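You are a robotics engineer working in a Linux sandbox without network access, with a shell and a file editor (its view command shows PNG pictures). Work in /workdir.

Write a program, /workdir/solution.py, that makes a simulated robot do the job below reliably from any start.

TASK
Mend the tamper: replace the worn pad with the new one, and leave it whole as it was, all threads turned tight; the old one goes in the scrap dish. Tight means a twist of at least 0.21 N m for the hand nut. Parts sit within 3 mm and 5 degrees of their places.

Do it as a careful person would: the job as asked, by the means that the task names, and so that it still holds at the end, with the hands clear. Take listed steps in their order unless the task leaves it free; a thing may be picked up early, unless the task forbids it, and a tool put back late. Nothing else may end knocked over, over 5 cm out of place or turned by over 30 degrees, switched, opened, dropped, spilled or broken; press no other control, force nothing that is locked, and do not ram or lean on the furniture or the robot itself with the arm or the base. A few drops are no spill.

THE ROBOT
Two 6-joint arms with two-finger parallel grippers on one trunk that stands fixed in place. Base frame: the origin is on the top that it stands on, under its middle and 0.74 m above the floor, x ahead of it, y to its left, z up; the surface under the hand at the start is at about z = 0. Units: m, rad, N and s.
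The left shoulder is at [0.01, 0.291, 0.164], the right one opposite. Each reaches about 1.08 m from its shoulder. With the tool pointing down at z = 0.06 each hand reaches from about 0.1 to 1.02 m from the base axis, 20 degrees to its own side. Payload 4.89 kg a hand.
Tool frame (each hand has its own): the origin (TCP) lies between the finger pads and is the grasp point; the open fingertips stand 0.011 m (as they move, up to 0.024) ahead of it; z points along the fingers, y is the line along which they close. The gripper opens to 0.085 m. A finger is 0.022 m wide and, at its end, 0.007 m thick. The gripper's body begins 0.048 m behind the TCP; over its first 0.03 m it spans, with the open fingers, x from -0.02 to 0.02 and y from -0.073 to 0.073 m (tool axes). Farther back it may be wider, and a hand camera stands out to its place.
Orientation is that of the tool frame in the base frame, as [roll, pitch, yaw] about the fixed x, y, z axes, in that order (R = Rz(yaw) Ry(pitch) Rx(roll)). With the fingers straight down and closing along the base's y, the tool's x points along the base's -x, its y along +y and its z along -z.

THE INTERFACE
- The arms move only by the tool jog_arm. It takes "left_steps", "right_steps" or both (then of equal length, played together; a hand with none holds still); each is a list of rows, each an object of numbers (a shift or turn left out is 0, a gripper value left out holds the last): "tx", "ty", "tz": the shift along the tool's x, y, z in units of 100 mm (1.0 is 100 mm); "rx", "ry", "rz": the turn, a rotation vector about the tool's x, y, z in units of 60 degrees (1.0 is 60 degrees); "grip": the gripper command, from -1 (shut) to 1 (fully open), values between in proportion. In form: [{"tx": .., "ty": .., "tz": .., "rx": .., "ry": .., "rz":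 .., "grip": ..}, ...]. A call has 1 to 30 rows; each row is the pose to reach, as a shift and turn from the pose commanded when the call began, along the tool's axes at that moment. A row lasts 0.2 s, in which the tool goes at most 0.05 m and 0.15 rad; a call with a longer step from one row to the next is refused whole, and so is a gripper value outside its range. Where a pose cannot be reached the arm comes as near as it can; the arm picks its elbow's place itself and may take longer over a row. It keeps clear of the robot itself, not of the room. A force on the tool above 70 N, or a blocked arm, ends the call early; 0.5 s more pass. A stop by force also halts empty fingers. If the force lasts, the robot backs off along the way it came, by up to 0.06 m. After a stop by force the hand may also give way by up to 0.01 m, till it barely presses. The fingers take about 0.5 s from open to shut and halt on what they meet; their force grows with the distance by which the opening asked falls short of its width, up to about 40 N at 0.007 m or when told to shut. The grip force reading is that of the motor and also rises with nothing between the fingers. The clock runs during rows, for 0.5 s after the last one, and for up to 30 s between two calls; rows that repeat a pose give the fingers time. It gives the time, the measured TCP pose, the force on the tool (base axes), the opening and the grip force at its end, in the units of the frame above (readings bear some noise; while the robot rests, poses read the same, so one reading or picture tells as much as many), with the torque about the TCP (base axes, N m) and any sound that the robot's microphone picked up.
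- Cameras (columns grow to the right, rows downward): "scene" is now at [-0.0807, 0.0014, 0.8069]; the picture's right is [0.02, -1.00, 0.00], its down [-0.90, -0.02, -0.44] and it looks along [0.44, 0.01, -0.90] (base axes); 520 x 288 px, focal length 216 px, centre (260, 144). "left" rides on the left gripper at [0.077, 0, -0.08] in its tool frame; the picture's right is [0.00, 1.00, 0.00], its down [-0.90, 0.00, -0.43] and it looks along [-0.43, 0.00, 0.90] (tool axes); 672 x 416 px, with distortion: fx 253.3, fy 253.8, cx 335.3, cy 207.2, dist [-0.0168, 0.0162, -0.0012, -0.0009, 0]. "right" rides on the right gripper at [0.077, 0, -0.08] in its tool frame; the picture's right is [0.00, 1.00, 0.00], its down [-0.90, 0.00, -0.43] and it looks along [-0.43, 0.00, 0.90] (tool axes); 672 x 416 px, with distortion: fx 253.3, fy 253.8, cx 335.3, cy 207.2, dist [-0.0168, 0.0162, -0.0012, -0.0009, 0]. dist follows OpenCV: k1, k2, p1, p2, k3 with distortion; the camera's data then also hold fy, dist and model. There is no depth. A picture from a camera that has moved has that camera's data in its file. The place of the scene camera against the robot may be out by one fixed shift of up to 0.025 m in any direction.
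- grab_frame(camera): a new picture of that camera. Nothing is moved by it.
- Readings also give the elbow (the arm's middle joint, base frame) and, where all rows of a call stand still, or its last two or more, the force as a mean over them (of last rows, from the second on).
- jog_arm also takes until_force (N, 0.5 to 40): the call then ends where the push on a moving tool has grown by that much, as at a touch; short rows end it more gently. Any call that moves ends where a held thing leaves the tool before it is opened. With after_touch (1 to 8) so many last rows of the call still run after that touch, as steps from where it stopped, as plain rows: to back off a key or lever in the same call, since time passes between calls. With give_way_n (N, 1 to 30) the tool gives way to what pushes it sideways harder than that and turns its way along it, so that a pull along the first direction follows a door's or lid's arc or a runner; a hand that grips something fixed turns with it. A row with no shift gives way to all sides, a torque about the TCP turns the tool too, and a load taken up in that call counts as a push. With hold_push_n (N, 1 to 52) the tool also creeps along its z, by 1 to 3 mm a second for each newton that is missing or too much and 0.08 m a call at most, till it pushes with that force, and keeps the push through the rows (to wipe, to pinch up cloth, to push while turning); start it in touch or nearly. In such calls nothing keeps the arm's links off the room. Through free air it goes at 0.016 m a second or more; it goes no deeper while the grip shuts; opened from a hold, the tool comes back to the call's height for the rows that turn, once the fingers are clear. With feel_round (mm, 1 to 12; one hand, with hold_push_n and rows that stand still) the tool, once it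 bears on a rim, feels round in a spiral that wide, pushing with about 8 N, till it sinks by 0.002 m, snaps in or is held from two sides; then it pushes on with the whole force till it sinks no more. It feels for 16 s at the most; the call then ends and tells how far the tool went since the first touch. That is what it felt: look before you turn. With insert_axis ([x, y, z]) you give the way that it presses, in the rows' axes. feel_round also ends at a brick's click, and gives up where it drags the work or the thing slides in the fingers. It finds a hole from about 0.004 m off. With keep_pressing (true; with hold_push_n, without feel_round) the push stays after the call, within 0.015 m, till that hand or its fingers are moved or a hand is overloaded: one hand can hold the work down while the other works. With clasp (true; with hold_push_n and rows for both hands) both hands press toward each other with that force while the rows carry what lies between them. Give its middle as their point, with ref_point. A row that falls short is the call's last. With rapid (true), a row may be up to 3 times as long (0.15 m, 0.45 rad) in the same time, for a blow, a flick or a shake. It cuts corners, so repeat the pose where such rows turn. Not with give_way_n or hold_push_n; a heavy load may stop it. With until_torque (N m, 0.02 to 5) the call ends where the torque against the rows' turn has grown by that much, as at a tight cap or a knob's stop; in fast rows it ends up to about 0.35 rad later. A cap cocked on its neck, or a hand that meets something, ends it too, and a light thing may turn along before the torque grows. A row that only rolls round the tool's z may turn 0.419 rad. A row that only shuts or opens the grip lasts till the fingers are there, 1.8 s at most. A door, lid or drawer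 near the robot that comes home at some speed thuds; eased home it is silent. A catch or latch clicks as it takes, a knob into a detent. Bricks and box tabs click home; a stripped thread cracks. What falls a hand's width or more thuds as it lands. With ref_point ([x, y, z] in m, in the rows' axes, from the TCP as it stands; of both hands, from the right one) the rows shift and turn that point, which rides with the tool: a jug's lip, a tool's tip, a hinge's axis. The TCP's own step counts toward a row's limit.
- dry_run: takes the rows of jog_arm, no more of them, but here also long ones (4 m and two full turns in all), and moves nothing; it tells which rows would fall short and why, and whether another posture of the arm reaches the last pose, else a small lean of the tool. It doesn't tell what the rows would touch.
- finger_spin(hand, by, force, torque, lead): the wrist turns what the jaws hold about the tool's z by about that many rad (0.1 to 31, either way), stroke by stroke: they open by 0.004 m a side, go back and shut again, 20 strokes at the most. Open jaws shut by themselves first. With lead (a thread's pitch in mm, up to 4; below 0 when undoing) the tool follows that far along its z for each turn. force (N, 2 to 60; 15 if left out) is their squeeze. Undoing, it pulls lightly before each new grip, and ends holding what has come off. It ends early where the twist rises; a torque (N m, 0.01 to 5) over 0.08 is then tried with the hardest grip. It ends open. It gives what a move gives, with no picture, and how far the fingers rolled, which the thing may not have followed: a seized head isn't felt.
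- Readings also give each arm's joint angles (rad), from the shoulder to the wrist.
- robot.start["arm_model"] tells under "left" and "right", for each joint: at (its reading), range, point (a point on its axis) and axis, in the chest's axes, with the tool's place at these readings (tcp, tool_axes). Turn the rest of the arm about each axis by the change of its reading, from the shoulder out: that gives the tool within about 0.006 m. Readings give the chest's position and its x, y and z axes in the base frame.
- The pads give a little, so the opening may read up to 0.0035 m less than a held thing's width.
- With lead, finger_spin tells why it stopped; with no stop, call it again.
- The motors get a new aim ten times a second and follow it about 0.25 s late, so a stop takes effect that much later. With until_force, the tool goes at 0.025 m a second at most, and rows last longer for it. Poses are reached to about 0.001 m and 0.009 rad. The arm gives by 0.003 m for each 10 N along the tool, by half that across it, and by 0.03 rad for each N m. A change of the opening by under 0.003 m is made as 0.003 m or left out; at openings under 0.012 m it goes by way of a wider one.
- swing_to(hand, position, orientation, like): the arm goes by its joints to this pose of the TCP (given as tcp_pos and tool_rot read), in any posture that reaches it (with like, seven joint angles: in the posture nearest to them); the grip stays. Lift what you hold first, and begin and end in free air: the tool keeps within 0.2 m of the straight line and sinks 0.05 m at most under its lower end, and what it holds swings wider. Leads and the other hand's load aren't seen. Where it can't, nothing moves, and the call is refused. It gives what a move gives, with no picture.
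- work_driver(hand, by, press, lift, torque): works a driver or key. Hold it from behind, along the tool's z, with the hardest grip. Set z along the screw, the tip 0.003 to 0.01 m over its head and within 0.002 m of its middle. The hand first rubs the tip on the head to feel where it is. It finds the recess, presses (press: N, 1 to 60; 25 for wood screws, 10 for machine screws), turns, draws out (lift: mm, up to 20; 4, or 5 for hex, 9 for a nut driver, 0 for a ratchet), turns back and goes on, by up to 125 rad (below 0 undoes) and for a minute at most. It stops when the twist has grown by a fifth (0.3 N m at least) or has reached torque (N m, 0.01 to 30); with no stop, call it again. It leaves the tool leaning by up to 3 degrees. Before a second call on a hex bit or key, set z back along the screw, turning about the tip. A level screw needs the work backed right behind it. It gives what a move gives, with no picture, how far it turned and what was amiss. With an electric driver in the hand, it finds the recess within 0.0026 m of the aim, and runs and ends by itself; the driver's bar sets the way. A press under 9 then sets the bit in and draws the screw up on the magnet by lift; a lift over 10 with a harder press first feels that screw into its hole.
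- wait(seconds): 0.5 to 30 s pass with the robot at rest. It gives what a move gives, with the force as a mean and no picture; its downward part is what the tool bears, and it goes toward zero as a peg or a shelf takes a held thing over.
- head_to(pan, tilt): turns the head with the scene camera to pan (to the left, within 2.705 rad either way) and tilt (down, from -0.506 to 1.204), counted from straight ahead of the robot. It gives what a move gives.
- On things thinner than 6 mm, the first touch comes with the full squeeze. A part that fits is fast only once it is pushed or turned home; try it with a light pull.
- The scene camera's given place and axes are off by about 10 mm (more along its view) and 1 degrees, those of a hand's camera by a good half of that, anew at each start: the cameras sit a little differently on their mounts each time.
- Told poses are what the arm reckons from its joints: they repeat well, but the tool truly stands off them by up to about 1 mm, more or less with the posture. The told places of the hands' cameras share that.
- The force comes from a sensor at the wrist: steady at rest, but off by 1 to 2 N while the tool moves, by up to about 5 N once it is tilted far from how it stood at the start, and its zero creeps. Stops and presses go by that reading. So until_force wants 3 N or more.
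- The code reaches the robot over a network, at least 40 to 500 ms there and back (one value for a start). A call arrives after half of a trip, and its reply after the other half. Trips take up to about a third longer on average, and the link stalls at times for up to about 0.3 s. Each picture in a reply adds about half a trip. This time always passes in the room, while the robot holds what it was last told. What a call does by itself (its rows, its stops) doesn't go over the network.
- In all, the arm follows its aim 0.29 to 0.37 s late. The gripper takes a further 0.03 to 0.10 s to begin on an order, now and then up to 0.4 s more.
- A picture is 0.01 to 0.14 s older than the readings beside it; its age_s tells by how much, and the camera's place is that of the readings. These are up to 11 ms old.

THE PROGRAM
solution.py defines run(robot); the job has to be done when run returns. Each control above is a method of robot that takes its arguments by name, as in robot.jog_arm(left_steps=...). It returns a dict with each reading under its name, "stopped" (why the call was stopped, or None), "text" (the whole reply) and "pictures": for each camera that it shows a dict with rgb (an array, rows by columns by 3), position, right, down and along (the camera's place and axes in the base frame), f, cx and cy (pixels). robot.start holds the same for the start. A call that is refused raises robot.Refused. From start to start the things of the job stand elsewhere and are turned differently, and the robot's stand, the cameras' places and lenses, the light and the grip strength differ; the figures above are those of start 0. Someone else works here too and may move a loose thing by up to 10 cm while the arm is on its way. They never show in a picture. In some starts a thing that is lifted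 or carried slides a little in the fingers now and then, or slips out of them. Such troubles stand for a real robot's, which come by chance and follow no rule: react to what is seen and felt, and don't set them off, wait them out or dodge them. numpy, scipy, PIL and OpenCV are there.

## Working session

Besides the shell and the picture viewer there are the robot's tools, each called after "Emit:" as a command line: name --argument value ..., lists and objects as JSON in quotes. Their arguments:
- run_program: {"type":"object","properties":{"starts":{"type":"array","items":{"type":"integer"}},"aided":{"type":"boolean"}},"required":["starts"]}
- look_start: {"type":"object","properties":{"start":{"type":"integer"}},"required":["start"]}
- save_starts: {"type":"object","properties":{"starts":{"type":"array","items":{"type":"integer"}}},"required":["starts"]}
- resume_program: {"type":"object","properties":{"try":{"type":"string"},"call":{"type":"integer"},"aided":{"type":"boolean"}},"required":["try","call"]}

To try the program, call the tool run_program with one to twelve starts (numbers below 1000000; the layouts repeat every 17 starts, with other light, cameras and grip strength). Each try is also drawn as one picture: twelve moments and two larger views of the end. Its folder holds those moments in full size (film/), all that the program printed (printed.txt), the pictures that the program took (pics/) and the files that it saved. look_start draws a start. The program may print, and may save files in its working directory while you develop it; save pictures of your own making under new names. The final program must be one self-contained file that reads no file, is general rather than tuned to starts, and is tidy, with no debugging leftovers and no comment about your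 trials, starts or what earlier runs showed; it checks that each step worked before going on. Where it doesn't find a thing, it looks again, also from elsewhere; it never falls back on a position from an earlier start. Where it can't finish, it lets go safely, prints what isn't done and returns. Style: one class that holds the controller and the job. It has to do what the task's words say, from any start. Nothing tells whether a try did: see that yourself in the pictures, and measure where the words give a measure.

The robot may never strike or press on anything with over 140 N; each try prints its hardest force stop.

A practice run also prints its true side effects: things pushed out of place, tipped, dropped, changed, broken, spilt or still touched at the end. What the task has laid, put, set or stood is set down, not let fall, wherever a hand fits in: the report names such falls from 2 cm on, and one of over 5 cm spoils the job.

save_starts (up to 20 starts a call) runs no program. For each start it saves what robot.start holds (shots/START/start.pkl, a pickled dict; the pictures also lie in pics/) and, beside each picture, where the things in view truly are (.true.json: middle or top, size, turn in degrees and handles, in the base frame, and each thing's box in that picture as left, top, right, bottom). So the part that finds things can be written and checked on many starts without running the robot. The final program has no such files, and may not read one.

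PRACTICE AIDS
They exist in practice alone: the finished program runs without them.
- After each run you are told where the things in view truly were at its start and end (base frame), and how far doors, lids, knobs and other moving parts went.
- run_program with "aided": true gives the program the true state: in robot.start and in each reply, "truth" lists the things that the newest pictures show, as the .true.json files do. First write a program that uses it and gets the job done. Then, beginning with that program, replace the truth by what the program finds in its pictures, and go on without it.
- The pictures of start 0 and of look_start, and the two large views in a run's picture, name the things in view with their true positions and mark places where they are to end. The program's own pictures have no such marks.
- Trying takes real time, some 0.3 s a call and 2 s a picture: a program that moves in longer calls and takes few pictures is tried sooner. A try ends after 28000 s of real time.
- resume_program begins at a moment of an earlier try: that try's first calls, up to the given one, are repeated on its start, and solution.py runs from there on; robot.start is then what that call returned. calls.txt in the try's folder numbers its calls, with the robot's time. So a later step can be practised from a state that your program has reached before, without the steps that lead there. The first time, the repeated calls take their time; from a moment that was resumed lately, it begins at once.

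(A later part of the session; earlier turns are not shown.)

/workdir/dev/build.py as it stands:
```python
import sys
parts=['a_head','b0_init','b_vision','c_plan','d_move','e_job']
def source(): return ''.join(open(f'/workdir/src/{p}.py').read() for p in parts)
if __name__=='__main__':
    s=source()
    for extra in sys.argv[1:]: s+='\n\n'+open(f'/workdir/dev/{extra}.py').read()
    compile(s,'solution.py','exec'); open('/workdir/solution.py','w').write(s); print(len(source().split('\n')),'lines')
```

```bash
cd /workdir; for k in 99 103 106; do echo "=== $k"; grep "find(tamper, \[view\]) ->" runs/021_start$k/log.txt | head -1;  sed -n '/DROP guide/,$p' runs/021_start$k/log.txt | grep "find(.*->\|hold_push\|!!\|until_force=5" | cut -c1-175 | head -32; done
```

```text
=== 99
  11.7  find(tamper, [view]) -> None <0.2344 0.0642 0.0000 h-74.2 t0.0>
 633.7  !! bring(guide bar, None) RuntimeError('the guide bar slipped out of the fingers')
 644.4   find(guide bar) -> None <0.2945 0.0702 0.0000 h-74.1 t0.0>
 653.1   find(guide bar) -> None <0.2948 0.0701 -0.0000 h-74.0 t0.0>
 665.5   rise(-0.0265, 0.002, until_force=5) -> True right <0.2945 0.0714 0.0359 h90.0 t0.3> F [0.2, 0.7, 0.7] T 0.02 g 0.0
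 668.0   move(<0.2945 0.0914 0.0359 h90.0 t0.3>, 0.004, hold_push_n=12) -> False right <0.2954 0.0910 0.0355 h90.0 t0.1> F [0.1, -4.1, 11.5] T 0.0 g 0.0
 675.9   find(guide bar) -> None <0.2952 0.0898 0.0000 h-74.1 t0.0>
 684.7   find(guide bar) -> None <0.2955 0.0898 0.0000 h-74.1 t0.0>
 684.7   !! reach_for(guide bar, None) RuntimeError('no way to grip the guide bar')
 700.4   rise(-0.0268, 0.002, until_force=5) -> True right <0.2954 0.0889 0.0356 h30.0 t0.3> F [-0.3, 0.6, 0.5] T 0.01 g 0.0
 702.9   move(<0.3054 0.0716 0.0356 h30.0 t0.3>, 0.004, hold_push_n=12) -> False right <0.3056 0.0739 0.0357 h30.0 t0.1> F [-1.7, 3.6, 9.9] T -0.03 g 0.0
 710.8   find(guide bar) -> None <0.3055 0.0737 0.0000 h-74.1 t0.0>
 720.3   find(guide bar) -> None <0.3054 0.0738 0.0000 h-74.1 t0.0>
 730.1   find(guide bar) -> None <0.3052 0.0739 0.0000 h-74.1 t0.0>
 743.8   rise(-0.0266, 0.002, until_force=5) -> True right <0.3048 0.0751 0.0358 h30.6 t0.1> F [0.7, 1.3, -0.2] T 0.01 g 0.0
 746.2   move(<0.2948 0.0924 0.0358 h30.6 t0.1>, 0.004, hold_push_n=12) -> False right <0.2951 0.0915 0.0357 h30.6 t0.1> F [2.2, -3.6, 12.2] T 0.02 g 0.0
 754.1   find(guide bar) -> None <0.2952 0.0903 -0.0000 h-74.1 t0.0>
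 763.9   find(guide bar) -> None <0.2954 0.0903 0.0000 h-74.1 t0.0>
 763.9   !! reach_for(guide bar, None) RuntimeError('no way to grip the guide bar')
 782.4   rise(-0.0262, 0.002, until_force=5) -> True right <0.2944 0.0908 0.0359 h-59.8 t0.3> F [0.0, 0.7, 0.2] T 0.01 g 0.0
 784.8   move(<0.3044 0.0735 0.0359 h-59.8 t0.3>, 0.004, hold_push_n=12) -> False right <0.3050 0.0762 0.0357 h-59.7 t0.3> F [-1.3, 4.1, 12.3] T -0.01 g 0.0
 799.4   find(guide bar) -> None <0.3058 0.0754 0.0000 h-73.8 t0.0>
 811.1   find(guide bar) -> None <0.3059 0.0756 0.0000 h-73.8 t0.0>
 820.5   find(guide bar) -> None <0.3055 0.0755 0.0000 h-73.7 t0.0>
 840.6   rise(-0.0264, 0.002, until_force=5) -> True right <0.3071 0.0750 0.0358 h90.2 t0.2> F [1.2, 0.9, 0.7] T 0.02 g 0.0
 843.1   move(<0.2971 0.0923 0.0358 h90.2 t0.2>, 0.004, hold_push_n=12) -> False right <0.2984 0.0923 0.0356 h90.2 t0.4> F [2.3, -2.9, 11.9] T 0.0 g 0.0
 853.4   find(guide bar) -> None <0.2957 0.0911 -0.0000 h-73.8 t0.0>
 863.3   find(guide bar) -> None <0.2961 0.0908 0.0000 h-73.9 t0.0>
 863.3   !! reach_for(guide bar, None) RuntimeError('no way to grip the guide bar')
 879.0   rise(-0.0266, 0.002, until_force=5) -> True right <0.2967 0.0897 0.0359 h30.1 t0.2> F [0.1, 0.5, -0.2] T 0.03 g 0.0
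 881.5   move(<0.2867 0.1070 0.0359 h30.1 t0.2>, 0.004, hold_push_n=12) -> False right <0.2878 0.1064 0.0358 h30.1 t0.4> F [3.1, -3.6, 12.6] T 0.05 g 0.0
 889.4   find(guide bar) -> None <0.2868 0.1079 0.0000 h-73.9 t0.0>
 899.6   find(guide bar) -> None <0.2860 0.1076 0.0000 h-73.9 t0.0>
=== 103
  10.6  find(tamper, [view]) -> None <0.2680 0.0310 0.0000 h-66.2 t0.0>
 543.8  !! bring(guide bar, None) RuntimeError('the guide bar slipped out of the fingers')
 553.3   find(guide bar) -> None <0.1896 0.0511 0.0000 h-64.5 t0.0>
 561.5   find(guide bar) -> None <0.1899 0.0512 0.0000 h-64.5 t0.0>
 573.9   rise(-0.027, 0.002, until_force=5) -> True right <0.1891 0.0498 0.0358 h120.2 t0.3> F [-0.1, -0.2, 0.8] T -0.01 g 0.0
 576.2   move(<0.1791 0.0671 0.0358 h120.2 t0.3>, 0.004, hold_push_n=12) -> False right <0.1799 0.0676 0.0358 h120.1 t0.1> F [1.3, -0.9, 10.0] T -0.01 g 0.0
 583.2   find(guide bar) -> None <0.1800 0.0685 0.0000 h-64.9 t0.0>
 598.8   find(spacer) -> None <0.1151 0.1451 0.0000 h-0.0 t0.0>
 620.8   find(guide bar) -> None <0.1802 0.0685 0.0000 h-64.9 t0.0>
 620.8   !! reach_for(guide bar, None) RuntimeError('no way to grip the guide bar')
 635.7   rise(-0.0277, 0.002, until_force=5) -> True right <0.1823 0.0681 0.0360 h30.0 t0.5> F [-0.3, 0.1, 1.6] T 0.0 g 0.0
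 637.8   move(<0.1723 0.0854 0.0360 h30.0 t0.5>, 0.004, hold_push_n=12) -> False right <0.1729 0.0852 0.0359 h30.0 t0.6> F [1.1, -4.5, 13.0] T 0.01 g 0.0
 645.5   find(guide bar) -> None <0.1706 0.0856 0.0000 h-64.9 t0.0>
 669.9   find(spacer) -> None <0.1142 0.1454 0.0000 h-0.0 t0.0>
 679.5   find(guide bar) -> None <0.1709 0.0858 0.0000 h-64.9 t0.0>
 687.5   find(guide bar) -> None <0.1708 0.0855 0.0000 h-65.0 t0.0>
 698.6   rise(-0.0262, 0.002, until_force=5) -> True right <0.1706 0.0862 0.0358 h-60.2 t0.3> F [0.0, 0.3, 1.8] T -0.01 g 0.0
 700.7   move(<0.1606 0.1035 0.0358 h-60.2 t0.3>, 0.004, hold_push_n=12) -> False right <0.1617 0.1019 0.0356 h-60.2 t0.1> F [1.4, -3.2, 11.4] T -0.03 g 0.0
 707.7   find(guide bar) -> None <0.1614 0.1015 0.0000 h-65.1 t0.0>
 715.7   find(spacer) -> None <0.1124 0.1454 0.0000 h-0.0 t0.0>
 747.9   find(guide bar) -> None <0.1613 0.1023 0.0000 h-65.2 t0.0>
 747.9   !! reach_for(guide bar, None) RuntimeError('no way to grip the guide bar')
 762.5   rise(-0.0267, 0.002, until_force=5) -> True left <0.1620 0.1029 0.0360 h-89.9 t0.5> F [1.5, 0.5, 0.9] T 0.06 g 0.0
 764.6   move(<0.1520 0.1202 0.0360 h-89.9 t0.5>, 0.004, hold_push_n=12) -> False left <0.1535 0.1180 0.0358 h-89.9 t0.4> F [2.4, -3.0, 10.8] T 0.03 g 0.0
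 771.6   find(guide bar) -> None <0.1524 0.1192 0.0000 h-65.3 t0.0>
 787.4   find(spacer) -> None <0.1110 0.1450 0.0000 h-0.0 t0.0>
 795.3   find(guide bar) -> None <0.1522 0.1177 0.0000 h-65.2 t0.0>
 811.0   find(guide bar) -> None <0.1520 0.1183 -0.0000 h-65.3 t0.0>
 823.5   rise(-0.0264, 0.002, until_force=5) -> True left <0.1517 0.1191 0.0359 h-0.2 t0.3> F [1.4, 0.4, 0.9] T 0.05 g 0.0
 825.8   move(<0.1617 0.1018 0.0359 h-0.2 t0.3>, 0.004, hold_push_n=12) -> False left <0.1616 0.1027 0.0357 h-0.2 t0.3> F [-0.3, 4.3, 12.5] T 0.03 g 0.0
 842.2   find(guide bar) -> None <0.1622 0.1011 -0.0000 h-65.2 t0.0>
 853.8   find(guide bar) -> None <0.1623 0.1011 0.0000 h-65.2 t0.0>
 853.8   !! reach_for(guide bar, None) RuntimeError('no way to grip the guide bar')
=== 106
   9.9  find(tamper, [view]) -> None <0.2272 0.0477 0.0000 h-116.0 t0.0>
 615.2  !! bring(guide bar, None) RuntimeError('the guide bar slipped out of the fingers')
 629.9   find(guide bar) -> None <0.2862 0.0213 0.0075 h-117.8 t26.4>
 644.2   find(guide bar) -> None <0.2860 0.0211 0.0083 h-117.8 t26.6>
 655.7   rise(-0.03338, 0.002, until_force=5) -> True left <0.2844 0.0213 0.0458 h-119.8 t0.3> F [0.6, -0.4, -0.6] T -0.01 g 0.0
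 657.8   move(<0.2944 0.0386 0.0458 h-119.8 t0.3>, 0.004, hold_push_n=12) -> False left <0.2947 0.0370 0.0359 h-119.8 t0.6> F [-0.4, -4.2, 12.1] T -0.04 g 0.0
 663.0   find(guide bar) -> None <0.2900 0.0317 0.0000 h-117.7 t0.0>
 669.4   find(guide bar) -> None <0.2904 0.0313 -0.0000 h-117.6 t0.0>
 669.4   !! reach_for(guide bar, None) RuntimeError('no way to grip the guide bar')
 681.2   rise(-0.0264, 0.002, until_force=5) -> True left <0.2890 0.0315 0.0359 h-120.2 t0.2> F [1.1, 0.4, 0.1] T -0.01 g 0.0
 684.6   move(<0.2640 -0.0118 0.0359 h-120.2 t0.2>, 0.004, hold_push_n=12) -> False left <0.2655 -0.0115 0.0358 h-120.2 t0.2> F [3.2, 3.2, 12.1] T -0.02 g 0.0
 690.0   find(guide bar) -> None <0.2654 -0.0112 -0.0000 h-117.8 t0.0>
 715.9   find(top bar) -> None <0.3092 -0.0008 0.0000 h-117.8 t0.0>
 722.8   find(guide bar) -> None <0.2666 -0.0122 -0.0000 h-117.8 t0.0>
 790.4   find(guide bar) -> None <0.2650 -0.0106 0.0000 h-117.7 t0.0>
 823.1   rise(-0.0268, 0.002, until_force=5) -> True left <0.2644 -0.0104 0.0360 h-90.2 t0.2> F [0.7, -0.1, 0.5] T 0.01 g 0.0
 825.2   move(<0.2744 0.0069 0.0360 h-90.2 t0.2>, 0.004, hold_push_n=12) -> False left <0.2750 0.0051 0.0360 h-90.2 t0.3> F [0.7, -3.8, 12.1] T 0.0 g 0.0
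 830.6   find(guide bar) -> None <0.2761 0.0054 0.0000 h-117.6 t0.0>
 847.2   find(guide bar) -> None <0.2752 0.0056 0.0000 h-117.8 t0.0>
 847.2   !! reach_for(guide bar, None) RuntimeError('no way to grip the guide bar')
 860.9   rise(-0.0264, 0.002, until_force=5) -> True right <0.2757 0.0047 0.0361 h59.9 t0.3> F [-0.5, 0.0, 1.4] T 0.0 g 0.0
 862.9   move(<0.2657 -0.0126 0.0361 h59.9 t0.3>, 0.004, hold_push_n=12) -> False right <0.2676 -0.0105 0.0360 h59.8 t0.6> F [2.0, 3.8, 11.9] T -0.01 g 0.0
 869.7   find(guide bar) -> None <0.2657 -0.0115 -0.0000 h-117.8 t0.0>
 885.6   find(guide bar) -> None <0.2681 -0.0126 -0.0000 h-117.8 t0.0>
 918.5   find(guide bar) -> None <0.2677 -0.0129 0.0000 h-117.9 t0.0>
 948.2   rise(-0.0275, 0.002, until_force=5) -> True left <0.2660 -0.0134 0.0361 h59.9 t0.4> F [0.6, -0.4, 0.3] T 0.0 g 0.0
 950.2   move(<0.2760 0.0039 0.0361 h59.9 t0.4>, 0.004, hold_push_n=12) -> False left <0.2763 0.0014 0.0362 h59.8 t0.3> F [-1.3, -2.8, 11.4] T -0.02 g 0.0
 961.9   find(guide bar) -> None <0.2760 0.0047 -0.0000 h-117.8 t0.0>
 971.9   find(guide bar) -> None <0.2759 0.0046 0.0000 h-117.8 t0.0>
 971.9   !! reach_for(guide bar, None) RuntimeError('no way to grip the guide bar')
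 985.3   rise(-0.0274, 0.002, until_force=5) -> True right <0.2765 0.0045 0.0358 h89.8 t0.3> F [-0.2, -0.2, 1.1] T 0.0 g 0.0
 987.4   move(<0.2665 -0.0128 0.0358 h89.8 t0.3>, 0.004, hold_push_n=12) -> False right <0.2686 -0.0106 0.0360 h89.9 t0.6> F [1.2, 3.3, 11.8] T -0.01 g 0.0
 994.2   find(guide bar) -> None <0.2669 -0.0119 0.0000 h-117.8 t0.0>
```

```bash
cd /workdir; grep -h "refine(leaflet" runs/0{16,18,20,21}_*/log.txt 2>/dev/null | awk '{print $6}' | sort -n | tr '\n' ' '; cat dev/views.py
```

```text
0.1729 0.2821 0.3143 0.3495 0.3663 0.3676 0.3702 0.3741 0.3788 0.3851 0.4044 0.4122 0.4191 0.4481 0.458 0.4611 0.4641 0.4762 0.5025 0.5049 0.5057 0.5064 0.5085 0.5276 0.5369 0.563 0.5855 0.5925 0.6313 0.6448 0.6472 0.6601 0.703 0.7049 0.7222 0.726 """python3 dev/views.py RUN:i,j,k [RUN:i ...] cols: montage of logged looks (LOOK numbers)"""
import sys,pickle,numpy as np
from PIL import Image, ImageDraw
out=[]; cols=int(sys.argv[-1])
for arg in sys.argv[1:-1]:
    run,want=arg.split(':'); want=[int(i) for i in want.split(',')]
    f=open('/workdir/runs/%s/views.pkl'%run,'rb'); ims={}; n=0
    while n<=max(want):
        try: r=pickle.load(f)
        except EOFError: break
        if n in want:
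            im=Image.fromarray(np.asarray(r['picture']['rgb'],np.uint8)).rotate(180); ImageDraw.Draw(im).text((3,3),'%s LOOK %d'%(run,n),fill=(0,255,0)); ims[n]=im
        n+=1
    out+=[ims[i] for i in want if i in ims]
w,h=out[0].size
W=Image.new('RGB',(w*cols,h*((len(out)+cols-1)//cols)))
for i,im in enumerate(out): W.paste(im,(i%cols*w,i//cols*h))
W.save('/workdir/v/pm.png')
```

```bash
cd /workdir; sed -n '/DROP new pad/,$p' runs/021_start104/log.txt | grep "LOOK\|recognise\|find(.*->\|hold_push\|!!\|until_force\|refine\|set_gap(0)" | cut -c1-175 | head -90
```

```text
 832.2  set_gap(0) -> None right <0.2170 0.0319 0.2000 h118.3 t1.6> F [-0.9, -0.4, -0.7] T 0.0 g 0.0
 832.2  !! bring(new pad, tamper) RuntimeError('the new pad slipped out of the fingers')
 834.8  rise(0, 0.01, until_force=30) -> False right <0.2169 0.0319 0.2000 h118.3 t1.6> F [-1.0, -0.3, -0.6] T 0.0 g 0.0401
 838.8   LOOK 80 call 467 new pad d(-58.4 17.5 -8.5) y0.0 t90; guide bar d(9.0 8.0 0.0) y2.1 t0
 838.8   refine(new pad, [view]) -> 0.006158 <0.2164 0.0305 0.0000 h74.0 t0.0>
 843.4    LOOK 81 call 470 new pad d(-58.4 17.5 -8.5) y0.0 t90; guide bar d(9.0 8.0 0.0) y2.1 t0
 852.4    LOOK 82 call 474 new pad d(-58.4 17.5 -8.5) y0.0 t90; guide bar d(9.0 8.0 0.0) y2.1 t0
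 852.4    recognise(new pad, [view view]) -> False <0.2164 0.0305 0.0000 h74.0 t0.0>
 886.0    LOOK 83 call 477 new pad d(-58.4 17.5 -8.5) y0.0 t90; guide bar d(9.0 8.0 0.0) y2.1 t0
 886.0    recognise(new pad, [view view]) -> False <0.2164 0.0305 0.0000 h74.0 t0.0>
 918.8    LOOK 84 call 480 new pad d(-58.4 17.5 -8.5) y0.0 t90; guide bar d(9.0 8.0 0.0) y2.1 t0
 918.8    recognise(new pad, [view view]) -> False <0.2164 0.0305 0.0000 h74.0 t0.0>
 956.3    LOOK 85 call 484 new pad d(-58.4 17.5 -8.5) y0.0 t90; guide bar d(9.0 8.0 0.0) y2.1 t0
 956.3    recognise(new pad, [view view]) -> False <0.2164 0.0305 0.0000 h74.0 t0.0>
 989.1    LOOK 86 call 487 new pad d(-58.4 17.5 -8.5) y0.0 t90; guide bar d(9.0 8.0 0.0) y2.1 t0
 989.1    recognise(new pad, [view view]) -> True <0.1872 0.0431 0.0220 h175.5 t90.0>
1022.6    LOOK 87 call 490 new pad d(1.2 2.6 -0.0) y0.0 t90; guide bar d(9.0 8.0 0.0) y2.1 t0
1025.4    LOOK 88 call 493 new pad d(1.2 2.6 -0.0) y0.0 t90; guide bar d(9.0 8.0 0.0) y2.1 t0
1025.4    recognise(new pad, [view view]) -> False <0.1872 0.0431 0.0220 h175.5 t90.0>
1063.8    LOOK 89 call 497 new pad d(1.2 2.6 -0.0) y0.0 t90; guide bar d(9.0 8.0 0.0) y2.1 t0
1063.8    recognise(new pad, [view view]) -> True <0.1875 0.0442 0.0220 h177.6 t90.0>
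1098.2    LOOK 90 call 500 new pad d(0.9 2.5 -0.0) y0.0 t90; guide bar d(9.0 8.0 0.0) y2.1 t0
1100.8    LOOK 91 call 503 new pad d(0.9 2.5 -0.0) y0.0 t90; guide bar d(9.0 8.0 0.0) y2.1 t0
1100.8    recognise(new pad, [view view]) -> False <0.1875 0.0442 0.0220 h177.6 t90.0>
1138.8    LOOK 92 call 507 new pad d(0.9 2.5 -0.0) y0.0 t90; guide bar d(9.0 8.0 0.0) y2.1 t0
1138.8    recognise(new pad, [view view]) -> True <0.1882 0.0440 0.0220 h178.1 t90.0>
1173.0    LOOK 93 call 510 new pad d(0.3 3.0 -0.0) y0.0 t90; guide bar d(9.0 8.0 0.0) y2.1 t0
1177.2    LOOK 94 call 513 new pad d(0.3 3.0 -0.0) y0.0 t90; guide bar d(9.0 8.0 0.0) y2.1 t0
1177.2    recognise(new pad, [view view]) -> True <0.6495 0.5486 0.0000 h-0.0 t0.0>
1177.2   find(new pad, []) -> None <0.6495 0.5486 0.0000 h-0.0 t0.0>
1218.1   LOOK 95 call 518 pad d(-96.5 83.0 -23.5) y0.0 t90; guide bar d(9.0 8.0 0.0) y2.1 t0
1218.1   refine(new pad, [view]) -> 0.02335 <0.6495 0.5486 0.0000 h-0.0 t0.0>
1221.1    LOOK 96 call 521 pad d(-96.5 83.0 -23.5) y0.0 t90; guide bar d(9.0 8.0 0.0) y2.1 t0
1230.0    LOOK 97 call 525 pad d(-96.5 83.0 -23.5) y0.0 t90; guide bar d(9.0 8.0 0.0) y2.1 t0
1230.0    recognise(new pad, [view view]) -> False <0.6495 0.5486 0.0000 h-0.0 t0.0>
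1240.3    LOOK 98 call 528 pad d(-96.5 83.0 -23.5) y0.0 t90; guide bar d(9.0 8.0 0.0) y2.1 t0
1240.3    recognise(new pad, [view view]) -> False <0.6495 0.5486 0.0000 h-0.0 t0.0>
1273.1    LOOK 99 call 531 pad d(-96.5 83.0 -23.5) y0.0 t90; guide bar d(9.0 8.0 0.0) y2.1 t0
1273.1    recognise(new pad, [view view]) -> False <0.6495 0.5486 0.0000 h-0.0 t0.0>
1310.5    LOOK 100 call 535 pad d(-96.5 83.0 -23.5) y0.0 t90; guide bar d(9.0 8.0 0.0) y2.1 t0
1310.5    recognise(new pad, [view view]) -> True <0.1848 0.0448 0.0280 h174.4 t69.4>
1344.1    LOOK 101 call 538 new pad d(1.6 0.5 4.7) y0.0 t90; guide bar d(9.0 8.0 0.0) y2.1 t0
1346.7    LOOK 102 call 541 new pad d(1.6 0.5 4.7) y0.0 t90; guide bar d(9.0 8.0 0.0) y2.1 t0
1346.7    recognise(new pad, [view view]) -> False <0.1848 0.0448 0.0280 h174.4 t69.4>
1385.3    LOOK 103 call 545 new pad d(1.6 0.5 4.7) y0.0 t90; guide bar d(9.0 8.0 0.0) y2.1 t0
1385.3    recognise(new pad, [view view]) -> True <0.1845 0.0437 0.0280 h174.4 t69.4>
1419.7    LOOK 104 call 548 new pad d(1.9 1.5 4.7) y0.0 t90; guide bar d(9.0 8.0 0.0) y2.1 t0
1422.3    LOOK 105 call 551 new pad d(1.9 1.5 4.7) y0.0 t90; guide bar d(9.0 8.0 0.0) y2.1 t0
1422.3    recognise(new pad, [view view]) -> False <0.1845 0.0437 0.0280 h174.4 t69.4>
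1456.2    LOOK 106 call 555 new pad d(1.9 1.5 4.7) y0.0 t90; guide bar d(9.0 8.0 0.0) y2.1 t0
1456.2    recognise(new pad, [view view]) -> False <0.1845 0.0437 0.0280 h174.4 t69.4>
1489.0    LOOK 107 call 558 new pad d(1.9 1.5 4.7) y0.0 t90; guide bar d(9.0 8.0 0.0) y2.1 t0
1489.0    recognise(new pad, [view view]) -> True <0.1874 0.0433 0.0220 h175.5 t90.0>
1527.3    LOOK 108 call 562 new pad d(1.0 2.4 -0.0) y0.0 t90; guide bar d(9.0 8.0 0.0) y2.1 t0
1530.7    LOOK 109 call 565 new pad d(1.0 2.4 -0.0) y0.0 t90; guide bar d(9.0 8.0 0.0) y2.1 t0
1530.7    recognise(new pad, [view view]) -> False <0.1874 0.0433 0.0220 h175.5 t90.0>
1530.7   find(new pad, []) -> None <0.2696 0.0189 0.0150 h-105.7 t0.0>
1567.1   LOOK 110 call 569 new pad d(-111.6 29.1 -23.5) y0.0 t90; guide bar d(9.0 8.0 0.0) y2.1 t0
1567.1   refine(tamper, [view]) -> 0.749 <0.2789 0.0454 0.0000 h-105.8 t0.0>
1568.9   LOOK 111 call 571 new pad d(-113.3 29.6 -23.5) y0.0 t90; guide bar d(9.0 8.0 0.0) y2.1 t0
1568.9   refine(tamper, [view view], 0.002) -> 0.7542 <0.2789 0.0455 0.0000 h-105.8 t0.0>
1579.1   rise(-0.1215, 0.01, until_force=8) -> False left <0.2717 0.0190 0.0695 h104.2 t0.2> F [-0.2, 0.2, -0.5] T -0.01 g 0.0319
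1580.4  set_gap(0) -> None left <0.2717 0.0190 0.0695 h104.2 t0.2> F [0.0, 0.1, -0.7] T -0.01 g 0.0
1580.4  !! bring(new pad, tamper) RuntimeError('the fingers did not close on the new pad')
1586.8   rise(0.1006, 0.01, until_force=30) -> False left <0.2712 0.0190 0.1702 h104.2 t0.2> F [-0.9, 0.6, -1.2] T -0.04 g 0.0401
```

```bash
cd /workdir; python3 dev/views.py 021_start104:81,82,87,88,93,94 2
```

```text
(no output)
```

View /workdir/v/pm.png

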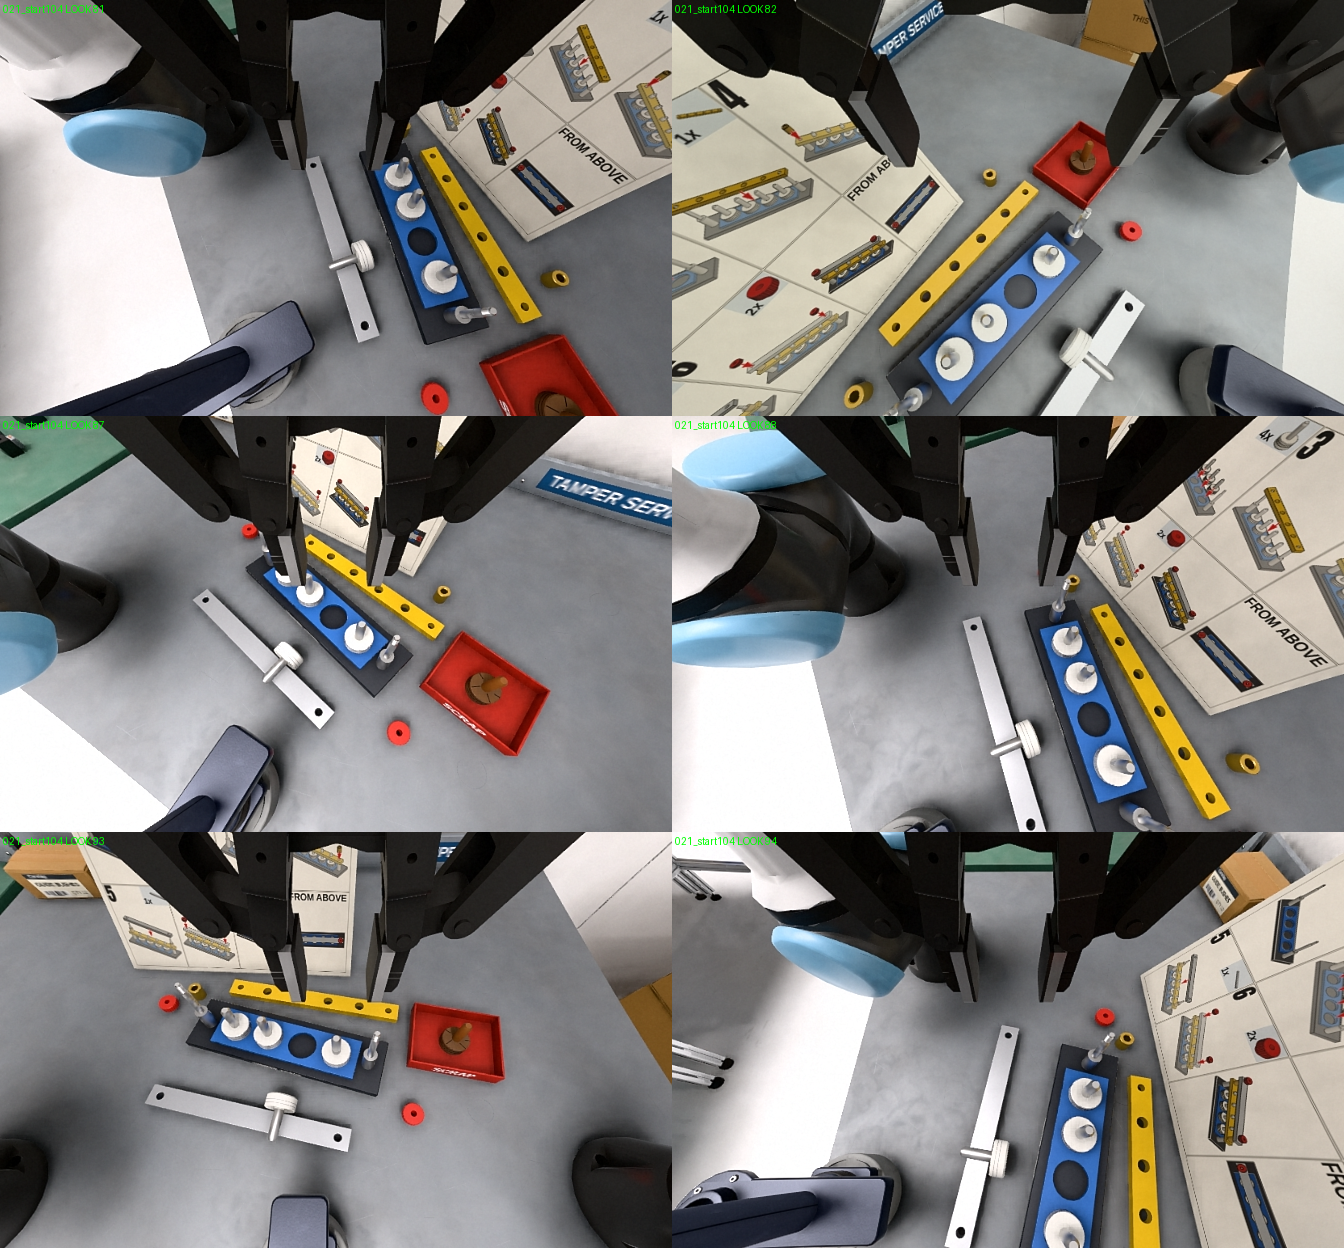

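```bash
cd /workdir; F='LOOK\|find(.*->\|hold_push\|!!\|until_force\|set_gap(0'; echo 100; sed -n '/DROP worn pad/,/DROP new/p' runs/021_start100/log.txt | grep "$F" | cut -c1-165 | sed -n '4,50p'; echo 101;  sed -n '/DROP new pad/,$p' runs/021_start101/log.txt | grep "$F" | grep -v "set_gap(0.0" | cut -c1-165 | sed -n '4,64p'
```

```text
100
 589.9  set_gap(0.04) -> None right <0.2153 -0.0037 0.2190 h-100.3 t0.9> F [-0.2, 0.5, -1.5] T 0.03 g 0.04
 591.0  rise(0, 0.01, until_force=30) -> False right <0.2153 -0.0037 0.2190 h-100.3 t0.9> F [-0.4, 0.3, -1.7] T 0.02 g 0.04
 593.1   set_gap(0.032) -> None right <0.2153 -0.0048 0.2400 h-100.3 t0.2> F [-0.7, 0.0, -0.4] T 0.0 g 0.032
 593.1   LOOK 54 call 361 worn pad d(-0.2 4.4 21.5) y0.0 t0
 594.9   LOOK 55 call 363 worn pad d(3.0 3.9 21.5) y0.0 t0
 600.2   rise(-0.0602, 0.01, until_force=8) -> True right <0.2096 -0.0068 0.0629 h-100.3 t0.2> F [0.0, 1.1, 0.3] T 0.02 g 0.032
 600.2   !! reach_for(worn pad, scrap dish) RuntimeError('the fingers met something on their way to the worn pad')
 601.3  set_gap(0.04) -> None right <0.2096 -0.0068 0.0629 h-100.3 t0.2> F [-0.1, 0.8, -0.4] T 0.04 g 0.04
 606.4  rise(0.1071, 0.01, until_force=30) -> False right <0.2091 -0.0074 0.1699 h-100.3 t0.2> F [-0.2, -0.3, -1.8] T 0.0 g 0.04
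 608.8   set_gap(0.032) -> None right <0.2100 -0.0067 0.2397 h-100.3 t0.2> F [-1.1, 0.6, -0.5] T 0.02 g 0.032
 608.8   LOOK 56 call 372 worn pad d(5.1 7.5 21.5) y0.0 t0
 610.6   LOOK 57 call 374 worn pad d(2.5 3.6 21.5) y0.0 t0
 617.0   rise(-0.0601, 0.01, until_force=8) -> True right <0.2107 -0.0075 0.0630 h-100.3 t0.2> F [-0.5, 0.4, 1.1] T 0.03 g 0.032
 617.0   !! reach_for(worn pad, scrap dish) RuntimeError('the fingers met something on their way to the worn pad')
 618.0  set_gap(0.04) -> None right <0.2107 -0.0076 0.0629 h-100.3 t0.2> F [-0.2, -0.1, -0.1] T 0.03 g 0.04
 623.2  rise(0.1071, 0.01, until_force=30) -> False right <0.2100 -0.0078 0.1699 h-100.3 t0.2> F [-0.4, 0.4, -0.9] T 0.01 g 0.04
 625.6   set_gap(0.032) -> None right <0.2097 -0.0075 0.2401 h-100.3 t0.2> F [-0.5, 0.5, -0.6] T 0.01 g 0.032
 625.6   LOOK 58 call 384 worn pad d(5.8 7.8 21.5) y0.0 t0
 627.4   LOOK 59 call 386 worn pad d(3.5 3.5 21.5) y0.0 t0
 633.8   rise(-0.0599, 0.01, until_force=8) -> True right <0.2110 -0.0073 0.0629 h-100.3 t0.2> F [-0.2, 0.8, 0.2] T 0.03 g 0.032
 633.8   !! reach_for(worn pad, scrap dish) RuntimeError('the fingers met something on their way to the worn pad')
 634.9  set_gap(0.04) -> None right <0.2110 -0.0073 0.0628 h-100.3 t0.2> F [-0.2, 0.7, -0.5] T 0.04 g 0.04
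 640.0  rise(0.1072, 0.01, until_force=30) -> False right <0.2106 -0.0080 0.1699 h-100.3 t0.2> F [-0.1, -0.1, -1.6] T 0.02 g 0.04
 643.0   set_gap(0.032) -> None right <0.2103 -0.0078 0.2399 h-70.1 t0.4> F [-0.1, 0.3, -1.1] T 0.01 g 0.032
 643.0   LOOK 60 call 396 worn pad d(5.7 7.8 21.5) y0.0 t0
 647.9    LOOK 61 call 399 worn pad d(5.7 7.8 21.5) y0.0 t0
 649.9    LOOK 62 call 402 worn pad d(5.7 7.8 21.5) y0.0 t0
 655.2    LOOK 63 call 405 
 660.4    LOOK 64 call 408 
 660.4   find(worn pad, []) -> None <0.2160 0.0011 0.0194 h-0.0 t0.0>
 665.8   set_gap(0.032) -> None right <0.2158 0.0019 0.2396 h-70.3 t0.2> F [-0.3, 0.4, -0.1] T 0.04 g 0.032
 665.8   LOOK 65 call 412 
 667.1   LOOK 66 call 414 
 673.9   rise(-0.1167, 0.01, until_force=8) -> False right <0.2158 0.0010 0.0745 h-70.3 t0.2> F [-0.1, 0.4, -0.1] T 0.03 g 0.032
 674.9  set_gap(0) -> None right <0.2158 0.0010 0.0745 h-70.3 t0.2> F [0.1, 0.5, 0.1] T 0.03 g 0.0141
 680.4   rise(0.1162, 0.01, until_force=15) -> False right <0.2157 0.0002 0.1899 h-70.3 t0.2> F [0.1, 0.3, -1.8] T 0.01 g 0.0141
 687.4    LOOK 67 call 422 *worn pad d(-1.1 -1.0 1.1) y0.0 t1
 689.2    LOOK 68 call 424 *worn pad d(-0.8 -0.9 1.1) y0.0 t0
 695.7   rise(-0.055, 0.002, until_force=5) -> False right <0.2387 -0.2688 0.0649 h120.5 t0.2> F [-0.1, 0.5, -1.1] T 0.02 g 0.0141
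 697.4   rise(-0.04582, 0.002, until_force=5) -> True right <0.2392 -0.2687 0.0575 h120.5 t0.2> F [0.0, 0.2, 0.2] T 0.02 g 0.0141
 698.5   set_gap(0.032) -> None right <0.2392 -0.2687 0.0575 h120.5 t0.2> F [-0.5, 0.3, -0.2] T 0.03 g 0.0317
 699.8   LOOK 69 call 429 
 704.5   set_gap(0.032) -> None right <0.2678 0.2457 0.2387 h169.5 t0.3> F [-0.8, -0.4, -1.2] T 0.02 g 0.0317
 704.5   LOOK 70 call 433 
 706.2   LOOK 71 call 435 
 710.7   rise(-0.0596, 0.01, until_force=8) -> False right <0.2705 0.2467 0.0537 h169.5 t0.3> F [-0.2, 0.6, 0.0] T 0.03 g 0.0317
 711.7  set_gap(0) -> None right <0.2704 0.2468 0.0538 h169.5 t0.3> F [-0.2, 0.9, 0.1] T 0.03 g 0.0141
101
 862.1   LOOK 75 call 440 new pad d(38.8 23.4 -3.5) y0.0 t79; guide bar d(-6.0 2.0 0.0) y-2.4 t0
 864.9    LOOK 76 call 443 new pad d(38.8 23.4 -3.5) y0.0 t79; guide bar d(-6.0 2.0 0.0) y-2.4 t0
 868.0    LOOK 77 call 446 new pad d(38.8 23.4 -3.5) y0.0 t79; guide bar d(-6.0 2.0 0.0) y-2.4 t0
 901.1    LOOK 78 call 449 new pad d(2.8 0.8 5.0) y0.0 t79; guide bar d(-6.0 2.0 0.0) y-2.4 t0
 904.9    LOOK 79 call 452 new pad d(2.8 0.8 5.0) y0.0 t79; guide bar d(-6.0 2.0 0.0) y-2.4 t0
 904.9   find(new pad, []) -> None <0.1515 0.0628 0.0232 h-2.1 t81.0>
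 944.2   LOOK 80 call 457 new pad d(0.4 0.3 -0.9) y0.0 t79; guide bar d(-6.0 2.0 0.0) y-2.4 t0
 946.6   LOOK 81 call 459 new pad d(-0.1 0.2 -0.9) y0.0 t79; guide bar d(-6.0 2.0 0.0) y-2.4 t0
 952.0   rise(-0.06028, 0.01, until_force=8) -> False left <0.1590 0.0624 0.0593 h-93.1 t0.3> F [-1.1, 0.3, 1.3] T 0.01 g 0.0321
 953.3  set_gap(0) -> None left <0.1586 0.0624 0.0594 h-93.1 t0.2> F [-2.4, 0.7, 1.7] T 0.03 g 0.0196
 956.8   rise(0.06, 0.01, until_force=15) -> False left <0.1589 0.0630 0.1193 h-93.1 t0.4> F [0.3, 0.0, -0.2] T -0.01 g 0.0196
 956.8  !! bring(new pad, tamper) RuntimeError('the new pad has to be stood on the table first')
 960.8   rise(0.0714, 0.01, until_force=15) -> False left <0.1582 0.0633 0.1906 h-93.1 t0.3> F [-0.5, 0.1, -0.3] T 0.0 g 0.0196
 972.0   rise(-0.055, 0.002, until_force=5) -> False left <0.3565 0.0446 0.0632 h-3.5 t29.4> F [0.5, 0.5, -0.4] T 0.0 g 0.0196
 974.0   rise(-0.04694, 0.002, until_force=5) -> True left <0.3570 0.0445 0.0568 h-3.5 t29.4> F [0.7, 0.1, 0.6] T -0.02 g 0.0196
 984.6   LOOK 82 call 474 new pad d(4.9 -1.6 -1.3) y0.0 t111; guide bar d(-6.0 2.0 0.0) y-2.4 t0
 987.0   LOOK 83 call 476 new pad d(0.4 -1.2 -1.3) y0.0 t111; guide bar d(-6.0 2.0 0.0) y-2.4 t0
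 995.1   rise(-0.05979, 0.01, until_force=8) -> True left <0.3589 0.0731 0.0284 h92.1 t65.8> F [2.6, 0.9, -3.2] T -0.32 g 0.0323
 995.1   !! reach_for(new pad, tamper) RuntimeError('the fingers met something on their way to the new pad')
1003.3  rise(0.1415, 0.01, until_force=30) -> False left <0.3584 0.0728 0.1702 h92.2 t65.9> F [1.6, 1.2, -2.6] T -0.21 g 0.0405
1015.0   LOOK 84 call 487 new pad d(0.7 -1.7 -1.3) y0.0 t111; guide bar d(-6.0 2.0 0.0) y-2.4 t0
1017.4   LOOK 85 call 489 new pad d(0.8 -0.8 -1.3) y0.0 t111; guide bar d(-6.0 2.0 0.0) y-2.4 t0
1024.2   rise(-0.06037, 0.01, until_force=8) -> False left <0.3602 0.0619 0.0268 h-88.8 t0.1> F [-0.2, -0.1, 1.4] T 0.03 g 0.0323
1025.5  set_gap(0) -> None left <0.3602 0.0619 0.0268 h-88.7 t0.1> F [0.2, -0.6, 1.4] T 0.04 g 0.0136
1029.0   rise(0.06, 0.01, until_force=15) -> False left <0.3599 0.0621 0.0865 h-88.8 t0.2> F [-1.1, 0.2, -0.2] T -0.02 g 0.0136
1029.0  !! bring(new pad, tamper) RuntimeError('the new pad has to be stood on the table first')
1034.4   rise(0.1042, 0.01, until_force=15) -> False left <0.3596 0.0619 0.1907 h-88.8 t0.2> F [-0.6, -0.8, -0.8] T -0.02 g 0.0136
1043.3   rise(-0.055, 0.002, until_force=5) -> False left <0.3803 0.0383 0.0315 h-88.8 t0.2> F [-0.4, -0.3, -0.1] T 0.03 g 0.0136
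1045.1   rise(-0.0447, 0.002, until_force=5) -> True left <0.3806 0.0378 0.0267 h-88.8 t0.1> F [-0.2, -0.9, 1.4] T 0.02 g 0.0136
1061.8   LOOK 86 call 506 new pad d(-0.9 -1.6 -1.3) y0.0 t111; guide bar d(-6.0 2.0 0.0) y-2.4 t0
1064.2   LOOK 87 call 508 new pad d(1.9 -0.2 -1.3) y0.0 t111; guide bar d(-6.0 2.0 0.0) y-2.4 t0
1072.3   rise(-0.06039, 0.01, until_force=8) -> False right <0.3778 0.0477 0.0265 h88.2 t66.0> F [-1.8, -0.3, 0.3] T 0.16 g 0.0321
1073.6  set_gap(0) -> None right <0.3778 0.0477 0.0266 h88.2 t66.0> F [-1.8, -0.1, 0.6] T 0.13 g 0.014
1077.1   rise(0.06, 0.01, until_force=15) -> False right <0.3780 0.0475 0.0859 h88.2 t66.0> F [-1.6, -0.5, -0.9] T 0.13 g 0.014
1077.1  !! bring(new pad, tamper) RuntimeError('the new pad has to be stood on the table first')
1082.5   rise(0.1048, 0.01, until_force=15) -> False right <0.3776 0.0480 0.1913 h88.4 t66.3> F [-2.0, -0.2, -1.2] T 0.17 g 0.014
1094.2   rise(-0.055, 0.002, until_force=5) -> False right <0.3955 0.0345 0.0529 h58.3 t45.1> F [-0.5, -2.9, 0.1] T 0.16 g 0.014
1096.0   rise(-0.04456, 0.002, until_force=5) -> True right <0.3956 0.0344 0.0493 h58.2 t45.1> F [-0.1, -3.4, 1.1] T 0.2 g 0.014
1102.9   LOOK 88 call 525 guide bar d(-6.0 2.0 0.0) y-2.4 t0
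1105.4   LOOK 89 call 527 guide bar d(-6.0 2.0 0.0) y-2.4 t0
1110.8   rise(-0.0604, 0.01, until_force=8) -> False right <0.4032 0.0491 0.0551 h64.8 t0.1> F [-0.3, -1.1, 0.6] T 0.02 g 0.0316
1112.1  set_gap(0) -> None right <0.4032 0.0491 0.0553 h64.8 t0.1> F [-0.6, -1.1, 1.0] T 0.02 g 0.014
1115.6   rise(0.06, 0.01, until_force=15) -> False right <0.4033 0.0490 0.1152 h64.8 t0.1> F [-0.9, -1.1, -0.7] T -0.01 g 0.014
1121.5    LOOK 90 call 534 *new pad d(1.9 -0.2 -0.0) y0.0 t0; guide bar d(-6.0 2.0 0.0) y-2.4 t0
1123.4    LOOK 91 call 536 *new pad d(1.3 -0.0 0.1) y0.0 t0; guide bar d(-6.0 2.0 0.0) y-2.4 t0
1134.8    rise(-0.055, 0.002, until_force=5) -> False right <0.2191 0.0674 0.1361 h-138.2 t0.3> F [-0.6, -1.7, -0.6] T 0.02 g 0.014
1141.5    rise(-0.055, 0.002, until_force=5) -> False right <0.2196 0.0679 0.0820 h-138.2 t0.3> F [-0.2, -1.4, -0.3] T 0.02 g 0.014
1144.2    rise(-0.0189, 0.002, until_force=5) -> True right <0.2198 0.0678 0.0701 h-138.2 t0.2> F [-0.7, -1.3, 1.5] T 0.03 g 0.014
1151.5  LOOK 92 call 548 guide bar d(-6.0 2.0 0.0) y-2.4 t0
1153.9  LOOK 93 call 550 guide bar d(-6.0 2.0 0.0) y-2.4 t0
1159.3  rise(-0.0599, 0.01, until_force=8) -> False right <0.4265 0.1452 0.0261 h-175.1 t0.1> F [-0.5, -1.4, 0.5] T 0.03 g 0.0476
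1161.3 set_gap(0) -> None right <0.4265 0.1453 0.0263 h-175.1 t0.3> F [-1.0, -1.1, 0.6] T 0.03 g 0.0293
1164.8  rise(0.06, 0.01, until_force=15) -> False right <0.4269 0.1453 0.0855 h-175.1 t0.3> F [-1.0, -0.9, -0.5] T 0.02 g 0.0293
1173.3 set_gap(0) -> None right <0.1756 -0.2306 0.1965 h89.4 t7.4> F [-0.4, -1.0, 0.2] T 0.01 g 0.0
1183.5 LOOK 94 call 563 guide bar d(-6.0 2.0 0.0) y-2.4 t0; hand nut d(-138.5 108.1 0.5) y0.0 t180
1186.5 LOOK 95 call 566 guide bar d(-6.0 2.0 0.0) y-2.4 t0; hand nut d(-138.5 108.1 0.5) y0.0 t180
```

```bash
cd /workdir; python3 dev/build.py; python3 dev/views.py 021_start95:0,1 021_start96:$(grep -o "LOOK [0-9]*" runs/021_start96/log.txt | tail -1 | cut -c6-) 021_start97:$(grep -o "LOOK [0-9]*" runs/021_start97/log.txt | tail -1 | cut -c6-) 021_start100:$(grep -o "LOOK [0-9]*" runs/021_start100/log.txt | tail -1 | cut -c6-) 021_start105:$(grep -o "LOOK [0-9]*" runs/021_start105/log.txt | tail -1 | cut -c6-) 2; for d in runs/0{16,20,21}_*; do echo $(grep "refine(leaflet" $d/log.txt | awk '{print $6}') ${d#runs/} $(sed -n '/refine(leaflet/,$p' $d/log.txt | grep -o "leaflet d([^)]*) y[-0-9.]*" | head -1); done | sort -n | head -14
```

```text
1409 lines
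0.1729 021_start95 leaflet d(19.9 -137.1 0.0) y68.5
0.2821 020_start87 leaflet d(-3.2 0.5 0.0) y-0.2
0.3143 021_start96
0.3495 021_start104
0.3663 016_start66 leaflet d(-3.1 2.7 0.0) y0.6
0.3676 021_start106 leaflet d(-3.6 -0.7 0.0) y-0.2
0.3702 016_start70
0.3741 020_start92 leaflet d(-3.4 -0.8 0.0) y0.4
0.3788 020_start88 leaflet d(-4.4 0.5 0.0) y-0.2
0.3851 021_start100
0.4044 020_start89 leaflet d(-4.4 -1.8 0.0) y-0.1
0.4122 016_start61
0.4191 016_start62 leaflet d(-3.5 1.5 0.0) y0.7
0.4481 016_start68 leaflet d(-3.8 1.7 0.0) y0.5
```

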